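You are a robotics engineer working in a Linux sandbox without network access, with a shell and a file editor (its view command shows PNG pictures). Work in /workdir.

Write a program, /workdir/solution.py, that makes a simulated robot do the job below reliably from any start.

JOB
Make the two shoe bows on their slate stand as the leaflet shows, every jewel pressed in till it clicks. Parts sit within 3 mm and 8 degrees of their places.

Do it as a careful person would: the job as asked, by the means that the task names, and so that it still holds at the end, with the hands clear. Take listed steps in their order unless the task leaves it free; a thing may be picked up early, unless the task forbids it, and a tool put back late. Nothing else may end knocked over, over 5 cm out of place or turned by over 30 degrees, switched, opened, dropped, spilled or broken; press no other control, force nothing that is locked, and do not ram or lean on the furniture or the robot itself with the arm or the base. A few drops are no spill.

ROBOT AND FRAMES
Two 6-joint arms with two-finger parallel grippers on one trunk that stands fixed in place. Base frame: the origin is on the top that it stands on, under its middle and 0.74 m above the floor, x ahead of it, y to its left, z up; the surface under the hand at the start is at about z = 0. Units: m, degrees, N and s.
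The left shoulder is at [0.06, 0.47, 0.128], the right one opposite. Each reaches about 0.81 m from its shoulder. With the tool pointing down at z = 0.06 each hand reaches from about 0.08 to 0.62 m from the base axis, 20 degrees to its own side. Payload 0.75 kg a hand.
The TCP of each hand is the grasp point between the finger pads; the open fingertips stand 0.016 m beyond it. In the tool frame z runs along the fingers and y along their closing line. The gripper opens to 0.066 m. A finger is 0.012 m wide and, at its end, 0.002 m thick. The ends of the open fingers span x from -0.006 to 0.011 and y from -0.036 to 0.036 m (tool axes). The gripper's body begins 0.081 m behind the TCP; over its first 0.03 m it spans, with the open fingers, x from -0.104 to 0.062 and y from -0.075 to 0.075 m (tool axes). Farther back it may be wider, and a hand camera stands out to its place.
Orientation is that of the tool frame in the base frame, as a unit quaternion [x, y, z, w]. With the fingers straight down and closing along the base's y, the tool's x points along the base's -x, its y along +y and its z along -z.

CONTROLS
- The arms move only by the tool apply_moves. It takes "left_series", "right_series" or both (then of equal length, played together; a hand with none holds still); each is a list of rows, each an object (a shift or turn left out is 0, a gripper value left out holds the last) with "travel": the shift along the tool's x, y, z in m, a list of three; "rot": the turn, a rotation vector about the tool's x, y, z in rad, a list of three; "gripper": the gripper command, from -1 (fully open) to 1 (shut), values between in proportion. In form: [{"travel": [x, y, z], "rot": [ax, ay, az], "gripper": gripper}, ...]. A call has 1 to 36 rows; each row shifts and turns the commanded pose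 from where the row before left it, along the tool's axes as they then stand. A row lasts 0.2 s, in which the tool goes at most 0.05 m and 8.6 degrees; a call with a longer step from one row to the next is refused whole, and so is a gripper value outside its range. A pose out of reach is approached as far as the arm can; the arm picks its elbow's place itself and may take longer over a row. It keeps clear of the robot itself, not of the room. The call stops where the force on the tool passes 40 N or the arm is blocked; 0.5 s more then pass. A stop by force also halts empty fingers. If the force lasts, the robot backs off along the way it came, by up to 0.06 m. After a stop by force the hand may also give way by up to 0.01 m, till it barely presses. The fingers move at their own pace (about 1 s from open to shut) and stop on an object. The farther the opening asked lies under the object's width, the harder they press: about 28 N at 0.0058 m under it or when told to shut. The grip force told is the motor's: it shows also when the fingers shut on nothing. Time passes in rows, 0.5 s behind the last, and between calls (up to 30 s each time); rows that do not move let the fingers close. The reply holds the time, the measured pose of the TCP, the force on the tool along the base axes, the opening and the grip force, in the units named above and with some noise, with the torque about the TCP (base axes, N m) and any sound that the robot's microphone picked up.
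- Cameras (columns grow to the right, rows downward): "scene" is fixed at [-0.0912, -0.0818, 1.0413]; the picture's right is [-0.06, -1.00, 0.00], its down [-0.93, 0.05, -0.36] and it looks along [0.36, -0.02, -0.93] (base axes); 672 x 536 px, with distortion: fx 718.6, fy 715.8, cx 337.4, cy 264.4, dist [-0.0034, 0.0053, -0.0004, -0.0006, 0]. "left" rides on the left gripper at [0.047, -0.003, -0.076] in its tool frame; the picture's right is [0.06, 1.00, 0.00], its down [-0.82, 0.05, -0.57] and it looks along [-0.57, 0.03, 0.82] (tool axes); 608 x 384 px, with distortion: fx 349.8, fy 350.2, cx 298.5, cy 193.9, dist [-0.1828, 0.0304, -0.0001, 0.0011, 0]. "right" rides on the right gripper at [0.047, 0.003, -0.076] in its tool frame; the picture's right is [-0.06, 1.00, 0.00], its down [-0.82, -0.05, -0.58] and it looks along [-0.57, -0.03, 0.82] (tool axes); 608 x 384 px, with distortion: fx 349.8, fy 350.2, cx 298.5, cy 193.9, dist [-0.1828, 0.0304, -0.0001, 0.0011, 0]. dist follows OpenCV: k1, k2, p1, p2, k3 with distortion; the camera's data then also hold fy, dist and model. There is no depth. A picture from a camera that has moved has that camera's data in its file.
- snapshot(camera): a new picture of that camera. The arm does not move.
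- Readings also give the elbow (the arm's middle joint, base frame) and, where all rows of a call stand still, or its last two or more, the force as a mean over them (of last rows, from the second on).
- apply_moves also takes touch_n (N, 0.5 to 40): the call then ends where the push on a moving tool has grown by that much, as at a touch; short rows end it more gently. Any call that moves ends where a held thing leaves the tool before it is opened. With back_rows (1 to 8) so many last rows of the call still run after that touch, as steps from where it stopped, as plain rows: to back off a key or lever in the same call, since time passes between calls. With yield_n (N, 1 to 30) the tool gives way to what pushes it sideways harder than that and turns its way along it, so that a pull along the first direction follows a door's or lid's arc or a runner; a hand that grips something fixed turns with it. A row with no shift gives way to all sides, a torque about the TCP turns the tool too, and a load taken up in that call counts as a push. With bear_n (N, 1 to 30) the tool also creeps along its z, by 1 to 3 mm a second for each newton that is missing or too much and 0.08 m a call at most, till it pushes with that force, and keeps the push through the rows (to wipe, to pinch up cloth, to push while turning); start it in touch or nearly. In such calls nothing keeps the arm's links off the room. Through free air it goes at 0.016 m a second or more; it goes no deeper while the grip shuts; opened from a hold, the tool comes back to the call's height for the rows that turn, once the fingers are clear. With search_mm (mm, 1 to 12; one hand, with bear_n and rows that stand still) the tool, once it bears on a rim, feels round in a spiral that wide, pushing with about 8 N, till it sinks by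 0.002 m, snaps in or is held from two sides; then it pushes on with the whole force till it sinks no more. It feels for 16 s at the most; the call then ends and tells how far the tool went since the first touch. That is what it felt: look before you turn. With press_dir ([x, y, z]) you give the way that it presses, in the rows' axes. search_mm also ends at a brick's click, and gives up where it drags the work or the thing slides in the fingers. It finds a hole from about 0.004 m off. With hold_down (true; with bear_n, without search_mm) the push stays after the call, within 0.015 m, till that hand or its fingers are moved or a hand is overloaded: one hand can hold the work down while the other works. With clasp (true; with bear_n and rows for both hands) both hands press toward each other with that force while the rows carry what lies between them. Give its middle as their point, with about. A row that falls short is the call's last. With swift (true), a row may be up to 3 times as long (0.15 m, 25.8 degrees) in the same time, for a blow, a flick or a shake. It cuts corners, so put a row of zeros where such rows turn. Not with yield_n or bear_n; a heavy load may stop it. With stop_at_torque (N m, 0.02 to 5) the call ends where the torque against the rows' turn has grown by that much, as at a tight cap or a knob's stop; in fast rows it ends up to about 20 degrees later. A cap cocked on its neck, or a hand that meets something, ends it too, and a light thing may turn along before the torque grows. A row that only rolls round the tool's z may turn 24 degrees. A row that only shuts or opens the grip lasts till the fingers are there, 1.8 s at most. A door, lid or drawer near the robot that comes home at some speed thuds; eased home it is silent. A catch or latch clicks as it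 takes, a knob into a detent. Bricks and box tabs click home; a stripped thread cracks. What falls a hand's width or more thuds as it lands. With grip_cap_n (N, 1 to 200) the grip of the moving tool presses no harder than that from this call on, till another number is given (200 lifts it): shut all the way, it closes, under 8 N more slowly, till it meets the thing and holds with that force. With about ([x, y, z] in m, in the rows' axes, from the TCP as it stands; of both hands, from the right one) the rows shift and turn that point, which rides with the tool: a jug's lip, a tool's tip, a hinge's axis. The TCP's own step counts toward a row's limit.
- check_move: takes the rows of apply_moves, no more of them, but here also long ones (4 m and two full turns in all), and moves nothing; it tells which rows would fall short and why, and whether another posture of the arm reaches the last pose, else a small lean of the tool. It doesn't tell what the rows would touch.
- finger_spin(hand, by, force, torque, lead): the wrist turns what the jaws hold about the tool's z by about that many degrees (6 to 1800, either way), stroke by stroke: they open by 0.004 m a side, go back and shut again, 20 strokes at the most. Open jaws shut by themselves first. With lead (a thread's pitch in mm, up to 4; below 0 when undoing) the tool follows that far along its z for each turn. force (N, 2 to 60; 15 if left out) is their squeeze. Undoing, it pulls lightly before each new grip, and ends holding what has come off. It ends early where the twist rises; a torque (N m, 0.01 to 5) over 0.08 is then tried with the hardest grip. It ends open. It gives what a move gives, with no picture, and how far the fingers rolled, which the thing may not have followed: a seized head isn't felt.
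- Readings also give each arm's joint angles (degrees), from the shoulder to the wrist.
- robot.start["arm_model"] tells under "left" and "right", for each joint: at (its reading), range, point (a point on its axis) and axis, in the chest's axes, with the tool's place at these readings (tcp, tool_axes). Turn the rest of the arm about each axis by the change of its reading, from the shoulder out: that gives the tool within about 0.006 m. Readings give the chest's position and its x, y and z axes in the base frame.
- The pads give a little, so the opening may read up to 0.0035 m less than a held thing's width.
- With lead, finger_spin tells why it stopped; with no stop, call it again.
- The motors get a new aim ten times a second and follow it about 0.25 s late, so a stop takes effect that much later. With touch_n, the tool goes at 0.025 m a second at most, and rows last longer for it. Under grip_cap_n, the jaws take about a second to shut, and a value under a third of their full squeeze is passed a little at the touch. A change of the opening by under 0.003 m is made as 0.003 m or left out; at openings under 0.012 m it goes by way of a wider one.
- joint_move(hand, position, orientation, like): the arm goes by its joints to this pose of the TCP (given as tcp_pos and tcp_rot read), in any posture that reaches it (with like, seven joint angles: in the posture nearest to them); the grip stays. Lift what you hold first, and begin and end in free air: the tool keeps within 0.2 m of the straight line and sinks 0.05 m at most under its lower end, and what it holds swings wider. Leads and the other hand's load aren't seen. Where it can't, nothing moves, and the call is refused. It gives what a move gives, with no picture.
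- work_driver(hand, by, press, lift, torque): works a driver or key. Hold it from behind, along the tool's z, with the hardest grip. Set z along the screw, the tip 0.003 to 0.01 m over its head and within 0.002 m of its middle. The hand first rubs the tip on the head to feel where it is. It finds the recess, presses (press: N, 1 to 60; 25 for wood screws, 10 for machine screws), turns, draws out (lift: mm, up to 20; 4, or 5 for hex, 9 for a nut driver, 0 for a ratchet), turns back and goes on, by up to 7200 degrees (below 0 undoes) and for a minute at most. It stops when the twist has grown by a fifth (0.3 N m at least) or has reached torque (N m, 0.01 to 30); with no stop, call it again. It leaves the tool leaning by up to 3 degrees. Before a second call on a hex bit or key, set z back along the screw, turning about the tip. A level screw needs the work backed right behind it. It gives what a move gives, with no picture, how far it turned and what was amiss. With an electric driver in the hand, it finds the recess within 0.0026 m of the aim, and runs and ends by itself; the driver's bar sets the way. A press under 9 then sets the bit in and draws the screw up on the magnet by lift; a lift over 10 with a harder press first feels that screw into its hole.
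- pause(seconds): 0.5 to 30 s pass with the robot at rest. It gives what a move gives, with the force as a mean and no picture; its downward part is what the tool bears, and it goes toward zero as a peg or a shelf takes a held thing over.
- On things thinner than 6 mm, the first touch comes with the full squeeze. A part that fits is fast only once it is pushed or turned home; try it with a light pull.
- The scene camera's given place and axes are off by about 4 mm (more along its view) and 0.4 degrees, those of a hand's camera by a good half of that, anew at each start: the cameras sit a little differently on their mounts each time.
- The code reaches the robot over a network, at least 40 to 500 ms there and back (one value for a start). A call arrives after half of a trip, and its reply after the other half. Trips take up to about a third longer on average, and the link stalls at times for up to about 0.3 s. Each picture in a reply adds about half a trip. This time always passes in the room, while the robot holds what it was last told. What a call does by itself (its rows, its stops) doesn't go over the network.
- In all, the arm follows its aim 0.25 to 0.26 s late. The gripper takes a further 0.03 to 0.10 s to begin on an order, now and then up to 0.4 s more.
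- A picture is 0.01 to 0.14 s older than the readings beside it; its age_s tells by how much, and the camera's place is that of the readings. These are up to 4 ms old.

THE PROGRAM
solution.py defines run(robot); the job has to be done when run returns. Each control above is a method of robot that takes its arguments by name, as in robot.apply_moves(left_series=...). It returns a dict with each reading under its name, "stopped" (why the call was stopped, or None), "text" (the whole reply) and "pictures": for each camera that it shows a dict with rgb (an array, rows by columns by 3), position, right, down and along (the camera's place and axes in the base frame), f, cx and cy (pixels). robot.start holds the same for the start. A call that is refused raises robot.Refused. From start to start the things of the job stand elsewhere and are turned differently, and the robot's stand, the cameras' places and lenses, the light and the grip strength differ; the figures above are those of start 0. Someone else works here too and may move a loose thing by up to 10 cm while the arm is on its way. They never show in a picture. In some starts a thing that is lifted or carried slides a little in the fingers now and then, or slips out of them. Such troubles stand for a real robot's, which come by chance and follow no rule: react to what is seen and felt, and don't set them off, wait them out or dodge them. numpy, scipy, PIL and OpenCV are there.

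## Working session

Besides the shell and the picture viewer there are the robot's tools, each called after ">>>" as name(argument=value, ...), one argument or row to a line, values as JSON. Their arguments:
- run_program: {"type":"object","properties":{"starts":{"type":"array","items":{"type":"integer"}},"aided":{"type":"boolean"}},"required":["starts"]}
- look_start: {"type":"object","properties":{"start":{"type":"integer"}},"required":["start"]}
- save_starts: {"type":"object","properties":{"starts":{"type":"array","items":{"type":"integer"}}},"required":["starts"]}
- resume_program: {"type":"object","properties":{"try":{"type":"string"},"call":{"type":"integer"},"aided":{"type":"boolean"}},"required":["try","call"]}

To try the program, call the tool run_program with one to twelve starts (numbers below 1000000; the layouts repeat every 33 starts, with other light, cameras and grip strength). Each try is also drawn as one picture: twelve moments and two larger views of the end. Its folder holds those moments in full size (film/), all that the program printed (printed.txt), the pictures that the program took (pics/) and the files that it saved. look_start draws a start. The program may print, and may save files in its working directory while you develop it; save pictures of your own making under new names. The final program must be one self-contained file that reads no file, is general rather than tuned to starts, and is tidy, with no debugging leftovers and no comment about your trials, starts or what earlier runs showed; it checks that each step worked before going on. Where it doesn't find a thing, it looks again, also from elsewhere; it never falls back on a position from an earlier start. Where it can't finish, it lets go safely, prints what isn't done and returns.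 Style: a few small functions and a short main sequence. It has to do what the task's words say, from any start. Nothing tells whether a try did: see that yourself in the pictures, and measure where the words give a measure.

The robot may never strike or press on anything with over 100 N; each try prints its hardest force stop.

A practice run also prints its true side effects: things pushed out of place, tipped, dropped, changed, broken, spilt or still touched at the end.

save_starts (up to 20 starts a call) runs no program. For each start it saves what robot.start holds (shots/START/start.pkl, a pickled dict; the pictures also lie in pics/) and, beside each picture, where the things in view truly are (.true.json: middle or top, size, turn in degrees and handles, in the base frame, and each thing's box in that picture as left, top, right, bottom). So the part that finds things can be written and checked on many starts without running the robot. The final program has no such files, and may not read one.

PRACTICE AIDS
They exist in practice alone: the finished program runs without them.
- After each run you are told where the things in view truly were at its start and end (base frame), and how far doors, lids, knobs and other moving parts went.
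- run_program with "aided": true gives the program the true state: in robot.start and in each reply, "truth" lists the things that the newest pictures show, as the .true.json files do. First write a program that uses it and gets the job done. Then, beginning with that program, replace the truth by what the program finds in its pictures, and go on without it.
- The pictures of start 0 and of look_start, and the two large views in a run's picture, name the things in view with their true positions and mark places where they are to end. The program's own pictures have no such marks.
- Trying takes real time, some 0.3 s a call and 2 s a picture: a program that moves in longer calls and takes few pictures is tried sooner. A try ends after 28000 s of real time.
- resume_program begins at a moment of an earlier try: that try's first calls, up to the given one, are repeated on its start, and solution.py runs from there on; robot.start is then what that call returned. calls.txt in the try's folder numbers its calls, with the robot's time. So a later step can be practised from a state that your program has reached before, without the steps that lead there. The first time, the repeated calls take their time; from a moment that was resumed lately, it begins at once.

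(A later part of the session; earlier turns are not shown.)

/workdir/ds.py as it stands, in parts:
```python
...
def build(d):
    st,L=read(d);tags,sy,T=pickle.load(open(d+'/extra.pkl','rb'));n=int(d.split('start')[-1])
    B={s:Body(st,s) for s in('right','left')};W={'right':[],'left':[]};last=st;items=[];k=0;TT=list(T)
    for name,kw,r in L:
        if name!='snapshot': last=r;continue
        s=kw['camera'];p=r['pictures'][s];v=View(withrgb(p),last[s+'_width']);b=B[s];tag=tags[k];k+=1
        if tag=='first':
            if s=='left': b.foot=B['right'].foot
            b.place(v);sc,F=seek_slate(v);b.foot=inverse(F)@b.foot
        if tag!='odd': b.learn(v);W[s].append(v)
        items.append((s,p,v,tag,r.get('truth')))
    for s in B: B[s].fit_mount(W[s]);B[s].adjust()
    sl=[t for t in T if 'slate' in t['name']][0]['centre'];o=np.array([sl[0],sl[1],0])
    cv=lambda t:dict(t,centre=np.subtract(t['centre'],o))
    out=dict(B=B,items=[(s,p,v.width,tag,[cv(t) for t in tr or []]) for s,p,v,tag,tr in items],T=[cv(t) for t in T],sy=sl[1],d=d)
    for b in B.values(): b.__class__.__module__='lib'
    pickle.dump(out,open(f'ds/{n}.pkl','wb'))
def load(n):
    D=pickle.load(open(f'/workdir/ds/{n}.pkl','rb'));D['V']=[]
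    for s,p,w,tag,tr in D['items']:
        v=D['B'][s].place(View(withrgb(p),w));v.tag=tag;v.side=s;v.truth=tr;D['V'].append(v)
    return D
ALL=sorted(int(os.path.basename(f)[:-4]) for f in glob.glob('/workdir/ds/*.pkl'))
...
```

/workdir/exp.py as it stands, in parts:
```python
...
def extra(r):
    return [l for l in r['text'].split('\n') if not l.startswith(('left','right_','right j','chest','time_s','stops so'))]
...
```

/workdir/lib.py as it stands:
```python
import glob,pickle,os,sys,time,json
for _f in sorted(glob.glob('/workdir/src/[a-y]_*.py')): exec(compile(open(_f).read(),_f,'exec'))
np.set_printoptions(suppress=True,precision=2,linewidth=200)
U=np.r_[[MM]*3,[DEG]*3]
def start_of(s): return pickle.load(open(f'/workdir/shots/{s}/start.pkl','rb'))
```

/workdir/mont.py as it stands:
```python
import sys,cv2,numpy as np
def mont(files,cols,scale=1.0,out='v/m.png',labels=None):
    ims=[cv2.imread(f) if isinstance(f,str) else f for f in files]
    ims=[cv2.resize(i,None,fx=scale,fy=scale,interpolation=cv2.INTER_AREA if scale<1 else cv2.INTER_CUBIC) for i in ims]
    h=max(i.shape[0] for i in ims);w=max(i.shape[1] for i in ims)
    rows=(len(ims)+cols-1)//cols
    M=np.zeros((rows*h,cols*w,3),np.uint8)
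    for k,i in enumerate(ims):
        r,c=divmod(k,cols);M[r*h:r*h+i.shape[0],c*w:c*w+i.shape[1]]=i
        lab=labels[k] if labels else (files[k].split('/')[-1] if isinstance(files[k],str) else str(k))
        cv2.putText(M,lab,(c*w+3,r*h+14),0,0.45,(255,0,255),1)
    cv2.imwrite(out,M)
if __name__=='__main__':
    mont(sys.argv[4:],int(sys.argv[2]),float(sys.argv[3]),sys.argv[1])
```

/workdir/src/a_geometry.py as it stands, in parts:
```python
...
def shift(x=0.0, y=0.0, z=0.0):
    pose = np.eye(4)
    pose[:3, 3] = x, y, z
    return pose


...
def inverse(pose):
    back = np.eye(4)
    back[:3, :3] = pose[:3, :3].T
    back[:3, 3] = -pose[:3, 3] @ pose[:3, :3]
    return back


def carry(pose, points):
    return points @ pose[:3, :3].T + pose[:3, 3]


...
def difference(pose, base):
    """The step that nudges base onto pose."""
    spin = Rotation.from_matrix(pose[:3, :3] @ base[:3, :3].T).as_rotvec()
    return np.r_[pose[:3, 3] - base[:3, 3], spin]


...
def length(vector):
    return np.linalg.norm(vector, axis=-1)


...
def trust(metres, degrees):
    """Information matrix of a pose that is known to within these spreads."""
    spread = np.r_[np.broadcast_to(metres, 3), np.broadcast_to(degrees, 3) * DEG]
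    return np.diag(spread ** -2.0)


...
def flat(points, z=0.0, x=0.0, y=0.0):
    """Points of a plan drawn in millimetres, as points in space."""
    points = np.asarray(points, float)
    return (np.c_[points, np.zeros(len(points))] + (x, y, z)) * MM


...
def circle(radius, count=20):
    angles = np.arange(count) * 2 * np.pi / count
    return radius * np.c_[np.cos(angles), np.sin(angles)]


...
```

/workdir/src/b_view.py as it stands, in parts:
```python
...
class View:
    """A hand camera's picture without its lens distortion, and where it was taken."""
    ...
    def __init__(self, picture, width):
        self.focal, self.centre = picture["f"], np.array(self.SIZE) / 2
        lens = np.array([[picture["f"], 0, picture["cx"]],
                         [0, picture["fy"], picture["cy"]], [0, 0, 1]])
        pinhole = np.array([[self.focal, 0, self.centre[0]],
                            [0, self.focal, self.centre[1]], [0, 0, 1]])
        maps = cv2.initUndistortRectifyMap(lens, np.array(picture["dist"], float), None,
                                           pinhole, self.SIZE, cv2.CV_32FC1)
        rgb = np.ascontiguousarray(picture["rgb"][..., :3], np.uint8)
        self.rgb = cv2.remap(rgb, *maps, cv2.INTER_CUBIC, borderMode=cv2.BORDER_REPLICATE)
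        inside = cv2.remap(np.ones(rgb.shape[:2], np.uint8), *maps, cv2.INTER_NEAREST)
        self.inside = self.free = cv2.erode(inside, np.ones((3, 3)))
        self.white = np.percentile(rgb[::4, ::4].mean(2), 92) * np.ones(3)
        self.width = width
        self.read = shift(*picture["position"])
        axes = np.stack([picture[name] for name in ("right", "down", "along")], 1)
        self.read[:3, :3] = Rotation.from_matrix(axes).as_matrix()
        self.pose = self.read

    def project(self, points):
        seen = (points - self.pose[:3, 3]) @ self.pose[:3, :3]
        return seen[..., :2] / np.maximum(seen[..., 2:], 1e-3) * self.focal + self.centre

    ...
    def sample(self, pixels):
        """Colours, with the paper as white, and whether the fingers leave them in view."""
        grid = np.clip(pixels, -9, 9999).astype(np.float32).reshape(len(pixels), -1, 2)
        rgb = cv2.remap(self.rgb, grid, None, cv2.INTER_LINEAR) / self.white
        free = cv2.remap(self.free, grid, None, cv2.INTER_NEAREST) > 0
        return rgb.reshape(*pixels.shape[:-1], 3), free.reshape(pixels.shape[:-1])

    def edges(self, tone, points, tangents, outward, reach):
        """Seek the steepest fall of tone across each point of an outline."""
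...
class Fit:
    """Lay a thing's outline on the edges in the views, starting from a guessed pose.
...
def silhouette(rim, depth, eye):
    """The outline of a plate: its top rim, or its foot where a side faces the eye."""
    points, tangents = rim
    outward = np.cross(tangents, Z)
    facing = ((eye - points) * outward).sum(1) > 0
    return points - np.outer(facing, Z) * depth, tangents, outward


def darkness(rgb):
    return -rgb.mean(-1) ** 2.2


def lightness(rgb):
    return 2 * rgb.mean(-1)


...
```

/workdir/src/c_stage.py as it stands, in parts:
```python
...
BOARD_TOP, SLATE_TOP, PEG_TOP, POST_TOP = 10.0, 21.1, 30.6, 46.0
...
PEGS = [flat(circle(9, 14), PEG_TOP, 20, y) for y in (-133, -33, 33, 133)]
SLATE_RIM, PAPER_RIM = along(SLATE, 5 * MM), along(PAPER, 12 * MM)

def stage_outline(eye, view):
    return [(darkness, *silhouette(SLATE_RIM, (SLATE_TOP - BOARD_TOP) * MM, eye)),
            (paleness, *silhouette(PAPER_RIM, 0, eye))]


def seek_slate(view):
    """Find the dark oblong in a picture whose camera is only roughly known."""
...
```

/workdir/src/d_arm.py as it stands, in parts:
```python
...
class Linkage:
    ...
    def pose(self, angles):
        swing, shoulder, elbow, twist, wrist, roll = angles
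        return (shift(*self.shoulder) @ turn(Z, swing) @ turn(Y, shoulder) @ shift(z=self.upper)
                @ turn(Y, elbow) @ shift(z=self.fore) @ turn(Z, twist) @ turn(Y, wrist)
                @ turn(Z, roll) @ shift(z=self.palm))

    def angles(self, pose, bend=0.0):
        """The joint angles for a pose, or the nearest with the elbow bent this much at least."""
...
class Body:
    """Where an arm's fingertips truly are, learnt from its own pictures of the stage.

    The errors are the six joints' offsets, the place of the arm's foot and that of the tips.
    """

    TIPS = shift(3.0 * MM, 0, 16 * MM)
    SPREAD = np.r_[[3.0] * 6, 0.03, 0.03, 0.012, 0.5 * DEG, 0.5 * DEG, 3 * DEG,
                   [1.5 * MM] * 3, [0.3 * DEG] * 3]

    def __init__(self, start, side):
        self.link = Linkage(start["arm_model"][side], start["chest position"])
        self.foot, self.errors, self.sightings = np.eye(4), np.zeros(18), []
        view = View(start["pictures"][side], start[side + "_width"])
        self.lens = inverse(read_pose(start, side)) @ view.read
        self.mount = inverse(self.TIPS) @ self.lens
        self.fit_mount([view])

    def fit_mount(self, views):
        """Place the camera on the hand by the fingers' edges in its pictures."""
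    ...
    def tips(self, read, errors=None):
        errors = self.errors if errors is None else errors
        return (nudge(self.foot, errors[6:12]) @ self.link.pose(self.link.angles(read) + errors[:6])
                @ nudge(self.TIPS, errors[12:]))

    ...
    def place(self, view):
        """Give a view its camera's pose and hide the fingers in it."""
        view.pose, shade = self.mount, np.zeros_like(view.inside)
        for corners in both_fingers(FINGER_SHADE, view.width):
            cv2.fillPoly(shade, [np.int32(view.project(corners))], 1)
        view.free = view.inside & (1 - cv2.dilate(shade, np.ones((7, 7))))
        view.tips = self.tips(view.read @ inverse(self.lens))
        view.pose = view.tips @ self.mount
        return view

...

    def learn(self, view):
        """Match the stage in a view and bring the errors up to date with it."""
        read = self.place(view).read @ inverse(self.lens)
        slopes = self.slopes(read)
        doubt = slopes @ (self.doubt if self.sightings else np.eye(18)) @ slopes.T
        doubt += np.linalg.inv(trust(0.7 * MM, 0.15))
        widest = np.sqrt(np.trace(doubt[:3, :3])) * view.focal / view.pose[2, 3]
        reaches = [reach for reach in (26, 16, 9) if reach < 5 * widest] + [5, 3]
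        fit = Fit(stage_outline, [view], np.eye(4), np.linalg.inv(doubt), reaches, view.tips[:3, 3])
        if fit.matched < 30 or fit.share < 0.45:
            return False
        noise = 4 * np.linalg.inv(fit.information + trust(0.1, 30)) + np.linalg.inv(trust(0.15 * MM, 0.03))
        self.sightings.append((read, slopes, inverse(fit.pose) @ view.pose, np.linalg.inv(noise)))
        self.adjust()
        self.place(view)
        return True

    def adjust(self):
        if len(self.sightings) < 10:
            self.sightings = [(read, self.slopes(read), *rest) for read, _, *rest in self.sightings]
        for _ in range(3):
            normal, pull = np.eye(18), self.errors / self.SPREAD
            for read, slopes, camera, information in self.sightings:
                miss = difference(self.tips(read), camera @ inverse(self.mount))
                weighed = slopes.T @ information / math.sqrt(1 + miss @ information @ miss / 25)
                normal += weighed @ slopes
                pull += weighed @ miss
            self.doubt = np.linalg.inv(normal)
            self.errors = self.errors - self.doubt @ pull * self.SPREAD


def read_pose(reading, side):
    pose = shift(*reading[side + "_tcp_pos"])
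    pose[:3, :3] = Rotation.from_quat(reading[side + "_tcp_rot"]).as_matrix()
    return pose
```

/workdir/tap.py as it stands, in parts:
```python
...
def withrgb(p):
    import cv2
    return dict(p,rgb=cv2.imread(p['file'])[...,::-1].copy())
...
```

View /workdir/v/m.png

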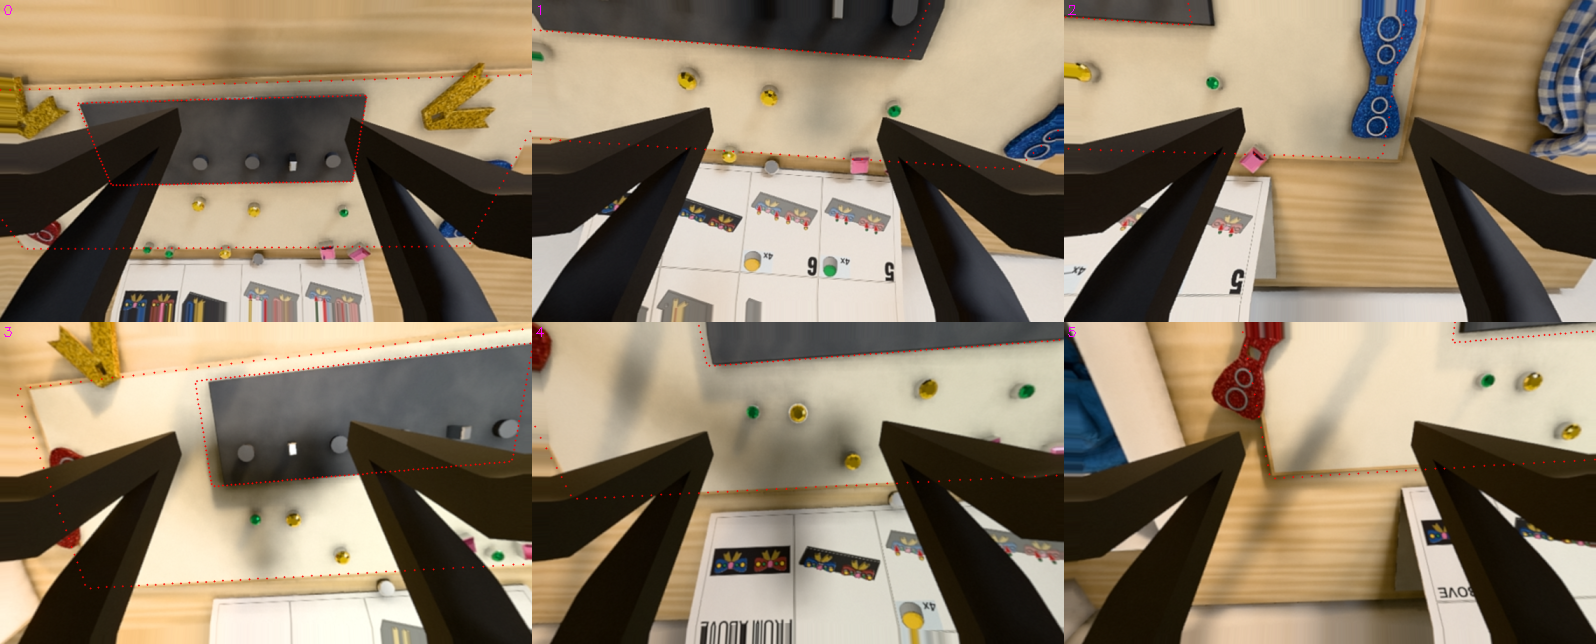

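```bash
cd /workdir; cat > t_x.py <<'E'
from ds import *
for n in ALL:
    D=pickle.load(open(f'ds/{n}.pkl','rb'));print(n,D['sy'],[(t['name'][-7:],t['centre']*1e3,t['yaw']) for t in D['T'] if any(k in t['name'] for k in('slate','board','leaf'))])
E
python3 t_x.py
```

```text
3 -0.08 [('w stand', array([ 0.,  0., 28.]), -90.0), ('t board', array([62.,  0.,  5.]), -90.0), ('leaflet', array([327.,   0., 133.]), -90.0)]
4 -0.08 [('w stand', array([ 0.,  0., 28.]), -90.0), ('t board', array([62.,  0.,  5.]), -90.0), ('leaflet', array([327.,   0., 133.]), -90.0)]
6 0.02 [('w stand', array([ 0.,  0., 28.]), -90.0), ('t board', array([62.,  0.,  5.]), -90.0), ('leaflet', array([327.,   0., 133.]), -90.0)]
7 -0.08 [('w stand', array([ 0.,  0., 28.]), -90.0), ('t board', array([62.,  0.,  5.]), -90.0)]
8 -0.03 [('w stand', array([ 0.,  0., 28.]), -90.0), ('t board', array([62.,  0.,  5.]), -90.0), ('leaflet', array([327.,   0., 133.]), -90.0)]
10 -0.08 [('w stand', array([ 0.,  0., 28.]), -90.0), ('t board', array([62.,  0.,  5.]), -90.0), ('leaflet', array([327.,   0., 133.]), -90.0)]
14 -0.08 [('w stand', array([ 0.,  0., 28.]), -90.0), ('t board', array([62.,  0.,  5.]), -90.0)]
15 -0.08 [('w stand', array([ 0.,  0., 28.]), -90.0), ('t board', array([62.,  0.,  5.]), -90.0), ('leaflet', array([327.,   0., 133.]), -90.0)]
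18 -0.08 [('w stand', array([ 0.,  0., 28.]), -90.0), ('t board', array([62.,  0.,  5.]), -90.0), ('leaflet', array([330.,   1., 133.]), -91.0)]
20 0.02 [('w stand', array([ 0.,  0., 28.]), -90.0), ('t board', array([62.,  0.,  5.]), -90.0)]
22 -0.08 [('w stand', array([ 0.,  0., 28.]), -90.0), ('t board', array([62.,  0.,  5.]), -90.0)]
23 0.02 [('w stand', array([ 0.,  0., 28.]), -90.0), ('t board', array([62.,  0.,  5.]), -90.0), ('leaflet', array([332., -22., 133.]), -91.0)]
26 -0.08 [('w stand', array([ 0.,  0., 28.]), -90.0), ('t board', array([62.,  0.,  5.]), -90.0), ('leaflet', array([327.,   0., 133.]), -90.0)]
27 0.02 [('w stand', array([ 0.,  0., 28.]), -90.0), ('t board', array([62.,  0.,  5.]), -90.0), ('leaflet', array([327.,   0., 133.]), -90.0)]
28 -0.08 [('w stand', array([ 0.,  0., 28.]), -90.0), ('t board', array([62.,  0.,  5.]), -90.0), ('leaflet', array([327.,   0., 133.]), -90.0)]
```

```bash
cd /workdir; python3 - <<'E'
import re
p='src/d_arm.py';s=open(p).read()
s=s.replace("""    SPREAD = np.r_[[3.0] * 6, 0.03, 0.03, 0.012, 0.5 * DEG, 0.5 * DEG, 3 * DEG,
                   [1.5 * MM] * 3, [0.3 * DEG] * 3]
""","""    SPREAD = np.r_[[3.0] * 6, 0.05, 0.05, 0.008, 0.5 * DEG, 0.5 * DEG, 6 * DEG,
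                   [1.5 * MM] * 3, [0.3 * DEG] * 3]
""")
a=s.index("    def learn(self, view):");b=s.index("    def adjust(self):")
s=s[:a]+'''    def learn(self, view, guess=np.eye(4)):
        """Match the stage in a view and bring the errors up to date with it."""
        read = self.place(view).read @ inverse(self.lens)
        slopes = self.slopes(read)
        doubt = slopes @ self.doubt @ slopes.T + np.linalg.inv(trust(1 * MM, 0.2))
        widest = np.sqrt(np.trace(doubt[:3, :3])) * view.focal / view.pose[2, 3]
        reaches = [reach for reach in (26, 16) if reach < 5 * widest] + [9, 5, 3]
        starts = (0, -15, 15) if len(self.sightings) < 3 else (0,)
        fit = max((Fit(stage_outline, [view], shift(y=start * MM) @ guess, np.linalg.inv(doubt), reaches,
                       view.tips[:3, 3]) for start in starts), key=lambda fit: fit.matched)
        if fit.matched < 30 or fit.share < 0.45:
            return False
        noise = 4 * np.linalg.inv(fit.information + trust(0.1, 30)) + np.linalg.inv(trust(0.15 * MM, 0.03))
        self.sightings.append((read, slopes, inverse(fit.pose) @ view.pose, np.linalg.inv(noise)))
        self.adjust()
        self.place(view)
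        return True

'''+s[b:]
s=s.replace("self.foot, self.errors, self.sightings = np.eye(4), np.zeros(18), []","self.foot, self.errors, self.doubt, self.sightings = np.eye(4), np.zeros(18), np.eye(18), []")
open(p,'w').write(s)
p='src/c_stage.py';s=open(p).read()
s=s.replace("[(darkness, *silhouette(SLATE_RIM","[(blackness, *silhouette(SLATE_RIM")
open(p,'w').write(s)
p='src/b_view.py';s=open(p).read()
s=s.replace('''def lightness(rgb):''','''def blackness(rgb):
    return darkness(rgb) / 3


def lightness(rgb):''')
open(p,'w').write(s)
E
cat > t_cal4.py <<'E'
from lib import *
from tap import *
for d in sorted(glob.glob('runs/01[34]_start*')):
    st,L=read(d);tags,sy,T=pickle.load(open(d+'/extra.pkl','rb'));n=int(d.split('start')[-1])
    if len(sys.argv)>1 and str(n) not in sys.argv: continue
    B={s:Body(st,s) for s in('right','left')};W={'right':[],'left':[]};last=st;k=0;ok={'right':'','left':''}
    for name,kw,r in L:
        if name!='snapshot': last=r;continue
        s=kw['camera'];p=r['pictures'][s];v=View(withrgb(p),last[s+'_width']);b=B[s];tag=tags[k];k+=1;F=np.eye(4)
        if tag=='odd': continue
        if tag=='first':
            if s=='left': b.foot=B['right'].foot
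            b.place(v);sc,F=seek_slate(v)
            if s=='right': b.foot=shift(*-F[:3,3]);F=b.foot@F
        e=b.place(v).tips;g=b.learn(v,F);ok[s]+='.' if g else 'X';W[s].append(v)
        if len(sys.argv)>1: print(s,g,difference(v.tips,e)/U)
    for s,b in B.items():
        b.fit_mount(W[s]);b.adjust();sh=[];dd=[]
        for v in W[s]:
            b.place(v);f=Fit(stage_outline,[v],np.eye(4),trust(1*MM,.2),(5,3),v.tips[:3,3]);sh.append(f.share);dd.append(length(carry(f.pose,v.tips[:3,3]*(1,1,0))-v.tips[:3,3]*(1,1,0))/MM)
        print(n,s[0],ok[s],np.array(sh),np.array(dd).round(1),round(length(b.errors/b.SPREAD),1))
E
python3 t_cal4.py
```

```text
14 r ......... [0.81 0.98 0.9  0.86 0.83 0.57 0.94 0.77 0.91] [0.6 0.2 0.5 0.3 0.7 0.6 0.2 0.8 0.3] 2.5
14 l ......... [0.83 0.75 0.94 0.92 0.93 0.68 0.91 0.96 0.97] [0.2 0.8 0.2 0.2 0.2 0.5 0.4 1.1 0.2] 1.7
22 r .X.....XX [0.83 0.35 0.94 0.89 0.84 0.57 0.91 0.38 0.91] [0.2 0.3 0.6 0.8 0.3 0.1 0.4 0.6 0.7] 1.9
22 l ........X [0.76 0.77 0.97 0.72 0.97 0.69 0.94 0.51 0.86] [0.6 0.2 0.4 0.1 0.4 0.1 0.4 0.1 0.3] 3.2
3 r ......... [0.83 0.98 0.91 0.84 0.79 0.54 0.93 0.92 0.86] [0.3 0.2 0.7 0.2 0.3 0.2 0.4 0.8 0.3] 2.0
3 l ........X [0.93 0.69 0.83 0.81 0.86 0.75 0.94 0.96 0.78] [0.7 1.  0.6 0.5 0.6 0.8 0.4 0.9 1. ] 1.2
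10 r ........X [0.85 0.98 0.99 0.96 0.87 0.61 0.97 0.92 0.91] [0.3 0.7 0.5 0.2 0.1 0.3 0.3 0.8 0.7] 1.2
10 l ......... [0.76 0.78 0.95 0.95 0.89 0.79 0.92 0.94 0.97] [0.4 0.5 0.6 0.3 0.3 0.4 0.2 1.  0.2] 2.3
15 r .X.....XX [0.75 0.21 0.69 0.79 0.81 0.56 0.9  0.3  0.91] [0.3 0.4 0.2 0.9 0.2 0.6 0.2 0.1 0.6] 1.3
15 l .......XX [0.76 0.54 0.95 0.84 0.95 0.7  0.96 0.35 0.84] [0.6 0.1 0.4 0.9 0.3 0.1 0.5 0.3 0.3] 1.8
18 r ......... [0.88 0.93 0.94 0.91 0.85 0.58 0.89 0.98 0.94] [0.2 0.3 0.8 0.4 0.1 0.3 0.4 0.6 0.2] 1.6
18 l ........X [0.99 0.91 0.81 0.8  0.99 0.89 0.96 0.94 0.74] [0.2 0.3 0.5 0.2 0.2 0.7 0.4 0.9 0.6] 1.9
20 r .......X. [0.85 0.58 0.99 0.95 0.83 0.55 0.94 0.39 0.97] [0.2 0.4 0.9 0.7 0.3 0.3 0.8 0.8 0.1] 1.9
20 l .......X. [0.92 0.85 0.92 0.88 0.99 0.75 0.95 0.53 0.91] [0.1 0.2 0.3 0.5 0.1 0.3 0.4 1.5 0.3] 2.1
23 r .......X. [0.81 0.6  0.95 0.89 0.84 0.6  0.93 0.47 0.97] [0.2 0.5 0.5 0.6 0.2 0.3 0.5 0.7 0.3] 0.9
23 l .......X. [0.97 0.95 0.96 0.89 0.99 0.83 0.95 0.44 0.97] [0.2 0.2 0.2 0.6 0.1 0.2 0.6 0.3 0.3] 1.5
26 r .......X. [0.84 0.57 0.97 0.89 0.81 0.65 0.91 0.39 1.  ] [0.4 0.3 0.5 0.6 0.3 0.4 0.4 0.1 0. ] 2.2
26 l .......XX [0.77 0.66 0.83 0.84 1.   0.66 0.95 0.39 0.66] [0.4 0.2 0.4 0.4 0.1 0.1 0.6 0.1 0.1] 2.0
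27 r ......... [0.81 1.   0.91 0.91 0.83 0.52 0.87 0.78 1.  ] [0.2 0.1 0.4 0.2 0.2 0.3 0.2 0.7 0.2] 1.6
27 l ........X [0.9  1.   0.92 0.91 0.89 0.69 0.94 0.85 0.86] [0.3 0.4 1.2 0.7 0.1 0.2 0.3 0.2 0.4] 1.6
28 r ......... [0.82 0.93 0.94 0.95 0.84 0.54 0.94 0.91 0.88] [0.3 0.3 0.8 0.6 0.3 0.2 0.4 0.6 0.1] 1.5
28 l ........X [0.82 0.74 0.91 0.91 0.92 0.81 0.92 0.89 0.85] [0.6 0.5 0.4 0.2 0.3 0.4 0.6 1.  0.3] 1.8
4 r ........X [0.76 0.95 0.97 0.93 0.82 0.5  0.93 0.73 0.79] [0.2 0.2 0.2 0.6 0.2 0.3 0.3 0.9 0.6] 1.7
4 l ......... [0.73 0.88 0.91 0.92 0.98 0.86 0.93 0.9  0.94] [0.2 0.4 0.4 0.2 0.2 0.5 0.2 1.3 0.2] 1.3
6 r ......... [0.84 0.73 0.9  0.88 0.86 0.54 0.93 0.98 0.88] [0.2 0.6 0.7 0.3 0.3 0.1 0.3 0.6 0.5] 1.5
6 l ........X [0.91 0.97 0.92 0.85 0.87 0.71 0.92 0.96 0.84] [0.4 0.3 1.  0.5 0.1 0.2 0.4 0.9 0.7] 1.7
7 r ........X [0.82 0.95 0.94 0.94 0.86 0.53 0.94 0.89 0.88] [0.1 0.1 0.6 0.5 0.1 0.2 0.3 0.6 0.4] 2.0
7 l ........X [0.95 0.73 1.   0.96 0.88 0.73 0.96 0.89 0.88] [0.3 0.8 0.4 0.5 0.2 0.3 0.2 0.9 0.4] 1.7
8 r ........X [0.81 0.95 0.91 0.86 0.81 0.5  0.97 0.8  0.75] [0.4 0.4 0.7 0.4 0.3 0.2 0.2 0.9 0.7] 1.6
8 l ......... [0.78 0.79 1.   0.99 0.96 0.91 0.92 0.96 0.94] [0.7 0.4 0.4 0.3 0.5 0.3 0.3 1.1 0.3] 2.3
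```

```bash
cd /workdir; python3 - <<'E'
s=open('ds.py').read()
a=s.index("        if tag=='first':");b=s.index("        items.append")
s=s[:a]+"""        F=np.eye(4)
        if tag=='first':
            if s=='left': b.foot=B['right'].foot
            b.place(v);sc,F=seek_slate(v)
            if s=='right': b.foot=shift(*-F[:3,3]);F=b.foot@F
        if tag!='odd': b.learn(v,F);W[s].append(v)
"""+s[b:]
open('ds.py','w').write(s)
E
python3 ds.py; cat > t_x.py <<'E'
from ds import *
from mont import mont
ims=[]
for n,idx in((15,(1,7,5)),(8,(5,7,14))):
    D=load(n)
    for i in idx:
        v=D['V'][i];im=v.rgb[...,::-1].copy()
        for tone,P,Tn,O in stage_outline(v.pose[:3,3],v):
            sh,fo,px,ac=v.edges(tone,P,Tn,O,3)
            for p,q,s_,f in zip(v.project(P),px,sh,fo):
                if s_: cv2.circle(im,tuple(np.int32(p.clip(-9,9999))),2,(0,255,0) if f and length(p-q)<1.3 else (0,0,255) if f else (255,0,0),-1)
        ims.append(im)
mont(ims,3,.8,'v/m.png')
E
python3 t_x.py
```

```text
(no output)
```

View /workdir/v/m.png

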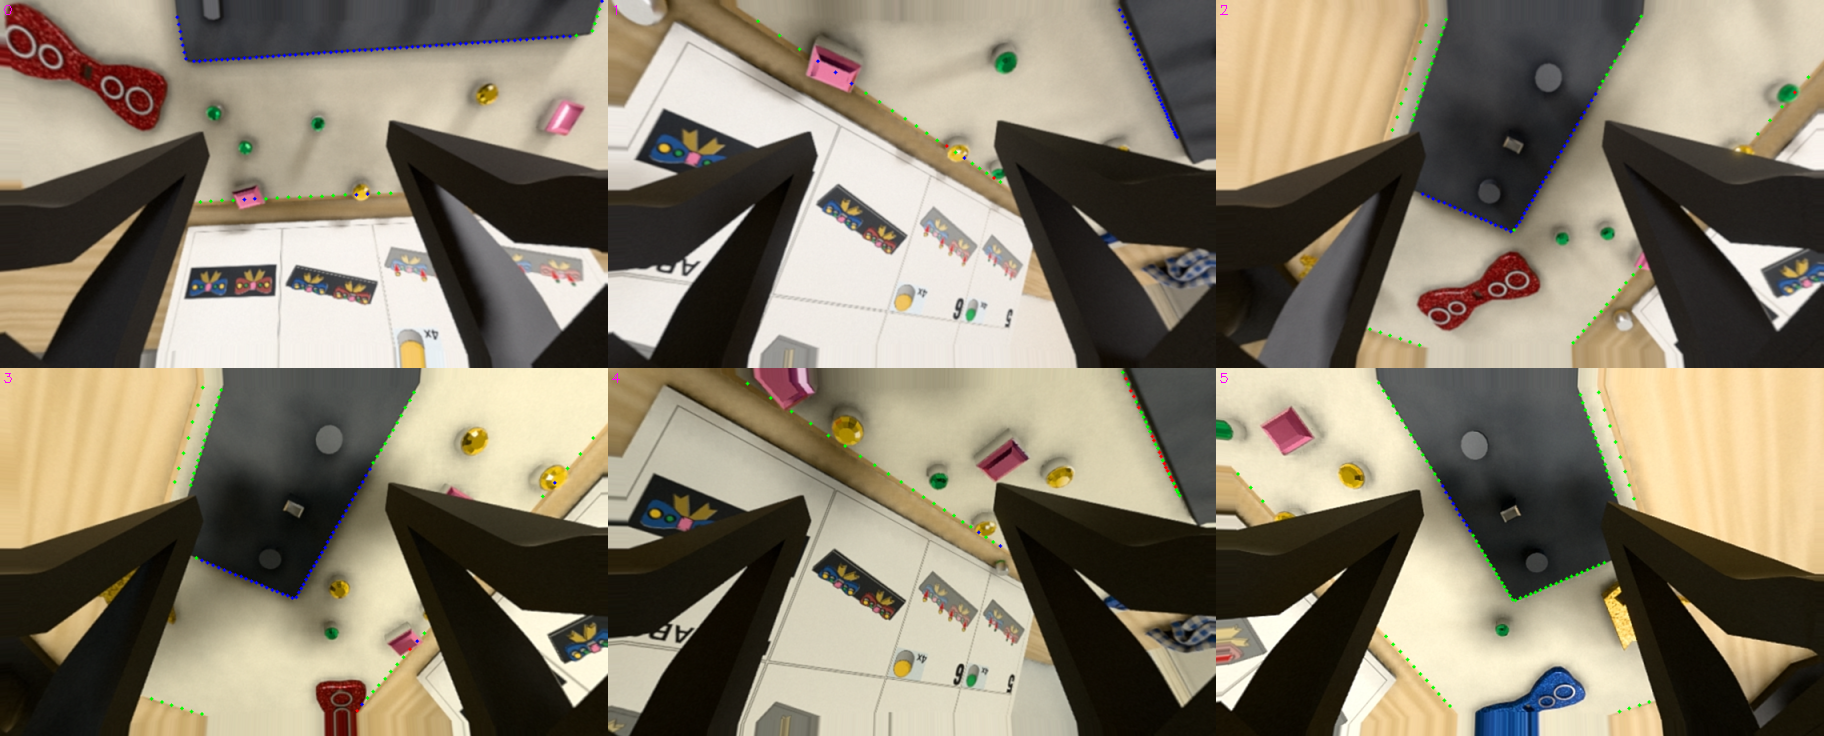

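```bash
cd /workdir; python3 - <<'E'
p='src/b_view.py';s=open(p).read()
s=s.replace('''    return darkness(rgb) / 3
''','''    dark = darkness(rgb)
    return 0.35 * dark / (0.02 - dark.min(-1, keepdims=True))
''')
s=s.replace("self.white = np.percentile(rgb[::4, ::4].mean(2), 92) * np.ones(3)\n","self.grey, self.tint = np.percentile(rgb[::4, ::4].mean(2), 92), np.ones(3)\n")
s=s.replace("cv2.INTER_LINEAR) / self.white","cv2.INTER_LINEAR) / np.float32(self.grey * self.tint)")
open(p,'w').write(s)
p='src/c_stage.py';s=open(p).read()
s=s.replace('''SLATE_RIM, PAPER_RIM''','''BARE_PAPER = flat([(x, y) for x, y in product(range(-60, 190, 12), range(-360, 361, 12))
                   if x > 75 or abs(y) > 185], BOARD_TOP)
SLATE_RIM, PAPER_RIM''',1)
open(p,'w').write(s)
p='src/d_arm.py';s=open(p).read()
s=s.replace("        view = View(start[\"pictures\"]","        self.tint, self.paper = np.ones(3), []\n        view = View(start[\"pictures\"]")
s=s.replace("""        view.pose = view.tips @ self.mount
        return view""","""        view.pose, view.tint = view.tips @ self.mount, self.tint
        return view""")
s=s.replace("""        self.adjust()
        self.place(view)
        return True
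""","""        self.adjust()
        rgb, free = self.place(view).sample(view.project(BARE_PAPER))
        self.paper += list(rgb[free] * view.tint / rgb[free].mean(1, keepdims=True))
        self.tint = np.median(self.paper, 0) if self.paper else self.tint
        return True
""")
open(p,'w').write(s)
E
python3 t_cal4.py | cut -c1-130; python3 ds.py
```

```text
14 r ......... [0.98 0.98 0.9  0.86 0.91 0.96 0.96 0.77 0.91] [0.8 0.3 0.5 0.4 0.6 0.4 0.2 0.9 0.2] 2.5
14 l ......... [0.91 0.99 0.92 0.92 1.   0.92 0.92 0.94 0.94] [1.3 0.9 0.2 0.2 0.1 0.7 0.4 0.9 0.2] 1.8
22 r ........X [0.97 0.98 0.96 0.92 0.9  0.98 0.93 0.85 0.91] [0.2 0.4 0.3 1.3 1.8 1.  2.1 0.1 0.2] 2.1
22 l ........X [0.88 0.96 0.97 0.72 0.97 0.93 0.96 0.78 0.86] [0.5 0.3 0.4 0.2 0.4 0.1 0.4 0.3 0.3] 3.2
3 r ......... [0.98 0.98 0.91 0.86 0.86 0.96 0.93 0.92 0.86] [0.3 0.3 0.7 0.3 0.2 0.2 0.5 0.8 0.3] 2.0
3 l ........X [0.98 0.95 0.83 0.82 0.97 0.99 0.95 0.98 0.78] [0.4 0.6 0.6 0.4 0.3 0.6 0.1 0.9 0.3] 1.4
10 r ........X [1.   0.97 0.99 0.96 0.94 1.   0.98 0.92 0.91] [0.3 0.6 0.6 0.2 0.  0.4 0.4 0.9 0.6] 1.2
10 l ......... [0.91 1.   0.95 0.95 1.   0.98 0.95 0.96 0.97] [1.3 0.7 0.6 0.2 0.2 0.6 0.2 0.9 0.2] 2.2
15 r ........X [0.96 0.96 1.   0.86 0.93 0.96 0.92 0.91 0.91] [0.6 0.5 0.8 1.4 2.  1.1 1.9 0.4 0.2] 1.3
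15 l ........X [0.75 0.91 0.95 0.83 0.95 0.96 0.97 0.92 0.84] [1.1 0.3 0.4 0.8 0.4 0.6 0.3 0.2 0.2] 1.8
18 r ......... [0.99 0.93 0.94 0.91 0.89 0.98 0.89 0.98 0.94] [0.2 0.3 0.8 0.3 0.1 0.3 0.5 0.6 0.2] 1.6
18 l ........X [0.99 0.97 0.81 0.8  0.99 0.99 0.96 0.94 0.74] [0.2 0.3 0.5 0.2 0.2 0.7 0.4 0.9 0.6] 1.9
20 r ......... [0.97 0.99 0.99 0.95 0.92 0.97 0.94 0.84 0.97] [0.3 0.4 0.9 0.5 0.2 0.4 0.7 1.  0.1] 1.9
20 l ......... [0.98 0.98 0.92 0.88 0.99 0.94 0.95 0.96 0.91] [0.2 0.5 0.5 0.4 0.2 0.3 0.3 1.  0.2] 1.9
23 r ......... [0.97 0.97 0.95 0.9  0.89 1.   0.93 0.73 0.97] [0.3 0.3 0.5 0.4 0.2 0.2 0.4 0.9 0. ] 0.9
23 l ......... [0.99 0.99 0.96 0.89 0.99 0.98 0.95 0.94 0.97] [0.2 0.2 0.2 0.6 0.1 0.2 0.7 0.1 0.3] 1.5
26 r ......... [0.98 0.99 0.97 0.89 0.9  0.99 0.92 0.94 1.  ] [0.4 0.3 0.5 0.7 0.2 0.3 0.5 0.1 0. ] 2.2
26 l ........X [0.91 0.91 0.83 0.84 1.   0.89 0.96 0.96 0.66] [0.2 0.1 0.4 0.4 0.1 0.1 0.6 0.2 0.1] 2.0
27 r ......... [0.98 1.   0.91 0.91 0.92 0.88 0.93 0.8  1.  ] [0.4 0.2 0.4 0.3 0.2 0.2 0.2 0.7 0.2] 1.6
27 l ........X [1.   1.   0.92 0.91 0.98 1.   0.95 0.85 0.86] [0.2 0.3 1.2 0.7 0.1 0.3 0.3 0.2 0.4] 1.6
28 r ......... [0.96 0.95 0.94 0.95 0.9  0.98 0.94 0.91 0.88] [0.3 0.3 0.7 0.6 0.2 0.2 0.5 0.6 0.1] 1.5
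28 l ........X [0.91 0.96 0.91 0.91 0.98 0.99 0.95 0.89 0.85] [0.4 0.4 0.4 0.3 0.3 0.4 0.1 1.  0.3] 1.8
4 r ........X [0.93 0.95 0.97 0.93 0.88 0.92 0.93 0.75 0.79] [0.3 0.2 0.2 0.6 0.1 0.3 0.3 0.9 0.5] 1.8
4 l ......... [0.73 0.98 0.91 0.92 0.98 0.97 0.94 0.9  0.94] [0.4 0.6 0.3 0.3 0.2 0.7 0.4 1.1 0.2] 1.5
6 r ......... [0.98 0.98 0.9  0.88 0.93 0.97 0.94 0.96 0.88] [0.2 0.4 0.8 0.3 0.1 0.1 0.2 0.7 0.2] 1.6
6 l ........X [0.97 0.97 0.92 0.84 0.98 0.96 0.93 0.96 0.84] [0.4 0.3 1.  0.5 0.1 0.2 0.4 0.9 0.7] 1.7
7 r ........X [0.98 0.95 0.94 0.94 0.9  0.98 0.94 0.91 0.88] [0.1 0.1 0.6 0.5 0.1 0.3 0.2 0.7 0.3] 2.0
7 l ........X [0.98 0.96 1.   0.96 0.98 0.97 0.97 0.91 0.88] [0.3 0.7 0.4 0.6 0.2 0.4 0.2 0.9 0.4] 1.7
8 r ........X [0.97 0.98 0.91 0.86 0.88 0.94 0.97 0.8  0.75] [0.4 0.3 0.7 0.4 0.4 0.2 0.3 0.9 0.6] 1.6
8 l ......... [0.88 0.98 1.   0.99 0.99 1.   0.93 0.96 0.94] [0.7 0.4 0.4 0.3 0.4 0.3 0.3 1.1 0.3] 2.3
```

```bash
cd /workdir; python3 t_cal4.py 15 | head -9; cat > t_x.py <<'E'
from ds import *
from mont import mont
ims=[]
for n,idx in((15,(1,7,4)),(22,(1,7,6))):
    D=load(n);b=D['B']['right']
    for read,sl,cam,inf in b.sightings:
        m=difference(b.tips(read),cam@inverse(b.mount));print(m/U,round(m@inf@m))
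    for i in idx:
        v=D['V'][i];im=v.rgb[...,::-1].copy()
        for tone,P,Tn,O in stage_outline(v.pose[:3,3],v):
            sh,fo,px,ac=v.edges(tone,P,Tn,O,5)
            for p,q,s_,f in zip(v.project(P),px,sh,fo):
                if s_: cv2.circle(im,tuple(np.int32(p.clip(-9,9999))),2,(0,255,0) if f and length(p-q)<1.3 else (0,0,255) if f else (255,0,0),-1)
        ims.append(im)
mont(ims,3,.8,'v/m.png')
E
python3 t_x.py
```

```text
right True [  6.9  -10.57   0.87   1.27   1.15  -2.07]
right True [ 1.88  3.09  0.3   0.31 -0.15  0.03]
right True [ 1.44 -1.28  1.14 -0.12  0.07  0.03]
right True [ 0.05  0.36  0.34 -0.1  -0.    0.04]
right True [ 0.56  3.7   0.41 -0.16  0.06  0.05]
right True [ 1.55 -0.74 -0.24  0.15 -0.16  0.01]
right True [ 2.76 -0.72 -0.31 -0.27  0.25  0.12]
right True [-0.25 -0.33 -0.19  0.02  0.02  0.01]
right False [0. 0. 0. 0. 0. 0.]
[-0.02  1.2   0.04 -0.14  0.02  0.12] 7
[ 0.13  0.69 -0.32 -0.18  0.06 -0.03] 3
[ 0.08  1.    0.84 -0.26  0.18 -0.12] 2
[ 0.22  2.1   2.7  -0.2   0.34 -0.24] 5
[ 0.86 -1.7   0.27 -0.09  0.13  0.09] 44
[ 0.03  1.4   0.11 -0.12  0.02  0.03] 8
[-0.35  1.99  0.01 -0.07 -0.04 -0.06] 5
[-0.13 -0.22  0.34 -0.1  -0.01 -0.06] 0
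[ 0.07  0.51  0.19 -0.11  0.03  0.07] 2
[ 0.57  0.45 -0.21 -0.11  0.17 -0.01] 1
[ 0.08  0.75  0.12 -0.25  0.09 -0.06] 1
[ 0.18  1.45  1.77 -0.08  0.2  -0.13] 5
[ 0.21 -1.74  0.09 -0.04 -0.03  0.05] 26
[ 0.07  1.17  0.17 -0.06  0.03  0.  ] 7
[-0.34  2.4   0.12 -0.1  -0.04 -0.05] 6
[ 0.04 -0.03 -0.09 -0.02 -0.    0.02] 0
```

View /workdir/v/m.png

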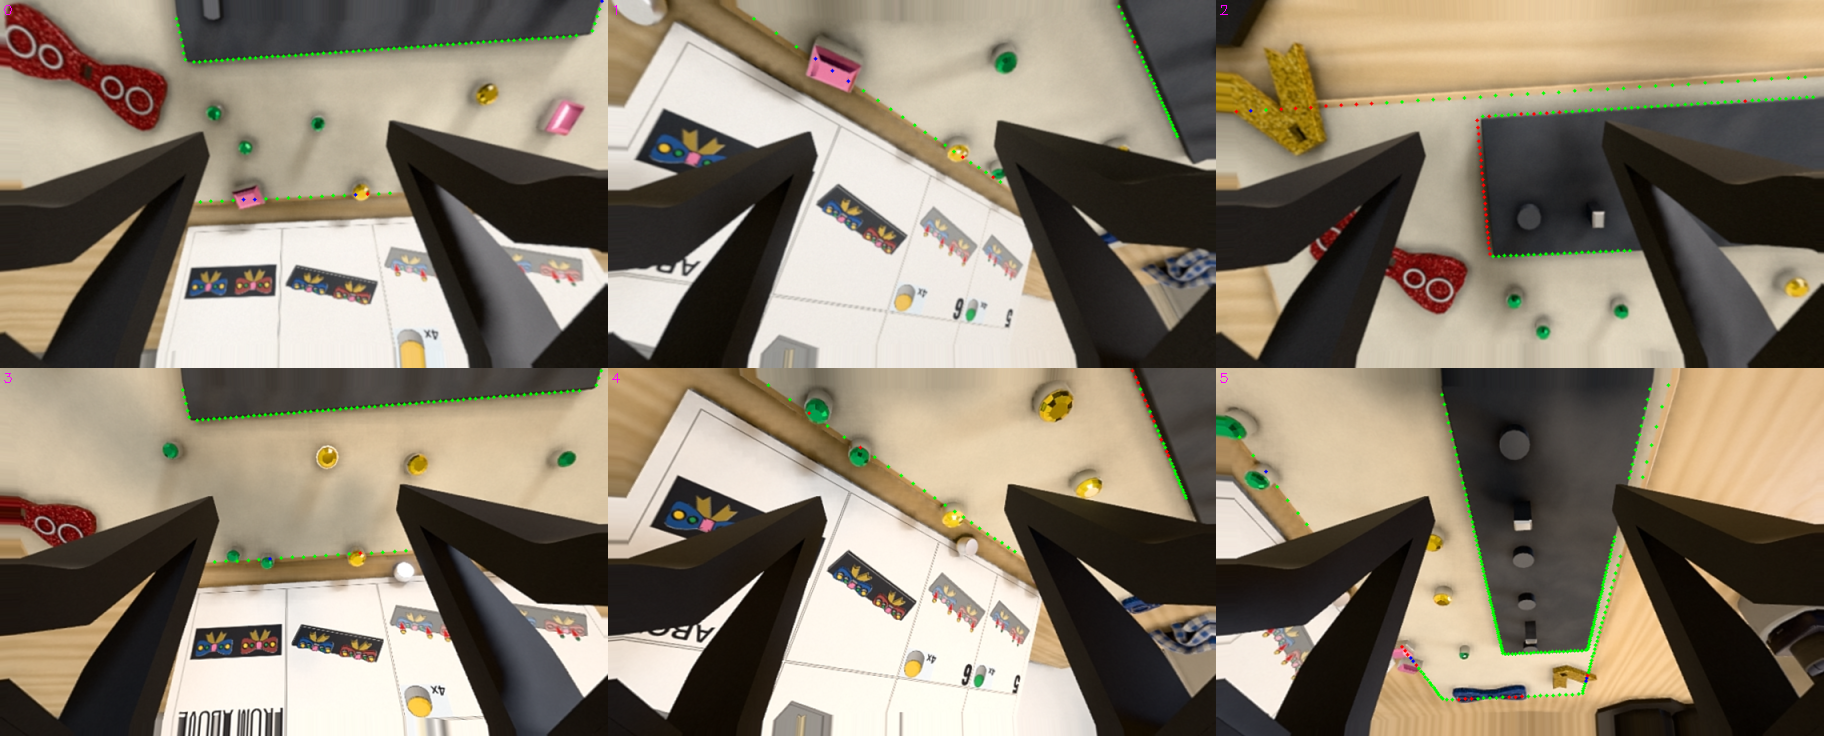

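```bash
cd /workdir; cat > t_x.py <<'E'
from ds import *
S=[]
for n in ALL:
    D=pickle.load(open(f'ds/{n}.pkl','rb'));st,L=read(D['d'])
    for s,b in D['B'].items():
        Q=[np.delete(st[s+'_joint angles'],2)]+[np.delete(r[s+'_joint angles'],2) for nm,k,r in L if nm=='apply_moves' and s+'_series' in k]
        RP=[read_pose(st,s)]+[read_pose(r,s) for nm,k,r in L if nm=='apply_moves' and s+'_series' in k]
        FT=[np.r_[st[s+'_ft_force'],st[s+'_wrist_torque']]]+[np.r_[r[s+'_ft_force'],r[s+'_wrist_torque']] for nm,k,r in L if nm=='apply_moves' and s+'_series' in k]
        rows=[]
        for read_,sl,cam,inf in b.sightings:
            i=int(np.argmin([length(difference(p,read_)) for p in RP]));q=b.link.angles(read_);dq=q-b.link.angles(RP[i-1])
            sl=b.slopes(read_);m=difference(b.tips(read_),cam@inverse(b.mount))-sl@(b.errors/b.SPREAD)
            J=sl[:,:6]/3;tau=J.T@FT[i]/DEG
            ax=J[3:]/DEG;com=b.tips(read_)@shift(0,0,-.13)
            g=np.array([(J[:3,j]+np.cross(J[3:,j],com[:3,3]-b.tips(read_)[:3,3]))[2] for j in range(6)])/DEG
            rows.append((sl,m,inf,q,dq,tau,g))
        S.append((n,s,rows))
def chi(rows,feat,sp):
    A=[np.c_[sl,(sl[:,:6]/3*feat(q,dq,tau,g)*sp)] for sl,m,inf,q,dq,tau,g in rows]
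    N=np.eye(24)+sum(a.T@r[2]@a for a,r in zip(A,rows));x=-np.linalg.solve(N,sum(a.T@r[2]@r[1] for a,r in zip(A,rows)))
    return x@x+sum((a@x+r[1])@r[2]@(a@x+r[1]) for a,r in zip(A,rows)),x[18:]*sp
F={'none':lambda q,dq,tau,g:0*q,'dir':lambda q,dq,tau,g:np.tanh(dq/2),'tau':lambda q,dq,tau,g:np.tanh(tau*3),'grav':lambda q,dq,tau,g:g/.2,'gsign':lambda q,dq,tau,g:np.tanh(g/.005),'scale':lambda q,dq,tau,g:q/50}
for k,f in F.items():
    R=[chi(r,f,.3) for n,s,r in S];print(k,np.array([r[0] for r in R]).round().astype(int),int(sum(r[0] for r in R)));X_=np.array([r[1] for r in R]);print('   ',X_.mean(0),X_.std(0))
print([(n,s[0]) for n,s,r in S])
E
python3 t_x.py
```

```text
none [21 29 15 58 13 22 19 21 29 48 24 48 38 53 74 56 19 36 26 31 52 20 14 11 25  9 14 12 19 29] 883
    [0. 0. 0. 0. 0. 0.] [0. 0. 0. 0. 0. 0.]
dir [20 21 12 49 12 13 18 15 20 33 19 39 29 46 56 44 17 30 22 25 44 17 13  9 22  8 12  8 17 23] 714
    [-0.   -0.01 -0.01 -0.    0.   -0.02] [0.02 0.03 0.03 0.03 0.02 0.04]
tau [13 19 14 44 11 18 17 17 17 40 18 39 30 43 46 45 17 32 19 23 40 17 11  9 19  8 13  9 13 28] 689
    [ 0.01 -0.02  0.02 -0.03 -0.02 -0.08] [0.04 0.07 0.05 0.08 0.04 0.13]
grav [19 27 14 55 13 20 17 19 27 46 22 48 31 52 72 54 19 35 23 29 50 19 13 10 24  9 13 11 18 27] 835
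    [ 0.01 -0.01  0.09  0.04  0.05  0.  ] [0.02 0.07 0.12 0.12 0.09 0.  ]
gsign [18 24 11 55 12 16 14 18 26 44 20 44 33 51 70 54 17 34 20 29 49 19 12  9 22  9 12 11 17 26] 794
    [ 0.05  0.    0.   -0.02  0.01  0.01] [0.19 0.   0.   0.07 0.04 0.05]
scale [19 22 11 47 10 15 14 15 25 32 18 44 32 49 59 50 16 29 20 25 44 16 12  8 18  8 12 11 16 21] 717
    [-0.13 -0.06  0.02  0.05  0.05  0.  ] [0.07 0.11 0.05 0.14 0.09 0.03]
[(3, 'r'), (3, 'l'), (4, 'r'), (4, 'l'), (6, 'r'), (6, 'l'), (7, 'r'), (7, 'l'), (8, 'r'), (8, 'l'), (10, 'r'), (10, 'l'), (14, 'r'), (14, 'l'), (15, 'r'), (15, 'l'), (18, 'r'), (18, 'l'), (20, 'r'), (20, 'l'), (22, 'r'), (22, 'l'), (23, 'r'), (23, 'l'), (26, 'r'), (26, 'l'), (27, 'r'), (27, 'l'), (28, 'r'), (28, 'l')]
```

```bash
cd /workdir; cat > t_x.py <<'E'
from ds import *
for n in ALL:
    D=pickle.load(open(f'ds/{n}.pkl','rb'));st,L=read(D['d']);out=[];age=[]
    for i,(nm,k,r) in enumerate(L[:20]):
        if nm=='snapshot':
            p=r['pictures']['right'];b=D['B']['right'];c=read_pose(L[i-1][2],'right')@b.lens
            out.append(length(c[:3,3]-p['position'])/MM);age.append(p.get('age_s'))
    print(n,np.array(out).round(1),np.array(age))
E
python3 t_x.py
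```

```text
3 [0.5 0.6 0.4 0.5 0.3 0.8 0.8 0.5 0.2] [0.05 0.04 0.05 0.04 0.04 0.03 0.05 0.03 0.04]
4 [0.5 0.2 0.2 0.3 0.7 0.5 0.6 0.6 1.7] [0.04 0.04 0.04 0.06 0.03 0.04 0.03 0.05 0.04]
6 [0.3 0.3 0.3 0.5 0.5 0.5 0.6 0.4 0.3] [0.04 0.02 0.04 0.02 0.04 0.02 0.04 0.03 0.05]
7 [0.5 0.3 0.4 0.6 0.7 0.8 0.5 0.4 0.2] [0.04 0.04 0.03 0.02 0.03 0.03 0.02 0.05 0.03]
8 [0.2 0.6 0.2 0.2 0.2 0.5 0.9 0.1 0.5] [0.08 0.08 0.08 0.07 0.09 0.07 0.1  0.09 0.07]
10 [0.6 0.4 0.5 0.6 0.6 0.8 0.6 0.4 0.6] [0.03 0.04 0.04 0.03 0.01 0.03 0.02 0.01 0.04]
14 [0.5 0.9 0.6 0.7 0.5 0.5 1.1 1.  0.4] [0.05 0.03 0.02 0.04 0.05 0.04 0.04 0.03 0.03]
15 [0.5 0.2 0.3 0.3 0.6 0.1 0.8 0.3 0.5] [0.05 0.05 0.03 0.05 0.05 0.06 0.05 0.03 0.03]
18 [0.3 0.3 0.4 0.4 0.2 1.1 0.7 0.6 0.6] [0.07 0.1  0.08 0.09 0.07 0.1  0.1  0.08 0.1 ]
20 [0.8 0.6 0.4 0.1 0.2 0.6 0.8 0.8 0.4] [0.04 0.01 0.03 0.03 0.02 0.03 0.02 0.04 0.02]
22 [0.1 0.4 0.4 0.6 0.3 0.7 1.  0.3 0.1] [0.03 0.02 0.04 0.04 0.03 0.04 0.02 0.04 0.04]
23 [0.5 0.3 0.3 0.4 0.5 0.5 0.7 0.2 0.4] [0.02 0.04 0.02 0.05 0.01 0.03 0.02 0.04 0.04]
26 [0.7 0.4 0.2 0.4 0.5 1.  0.5 0.4 0.4] [0.03 0.02 0.02 0.03 0.02 0.04 0.03 0.04 0.04]
27 [1.  0.4 0.6 0.8 0.2 0.6 1.  0.7 0.5] [0.03 0.04 0.02 0.03 0.03 0.02 0.05 0.03 0.04]
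28 [0.6 0.6 0.5 0.4 0.5 0.4 1.1 0.6 0.5] [0.03 0.03 0.02 0.05 0.02 0.02 0.03 0.05 0.02]
```

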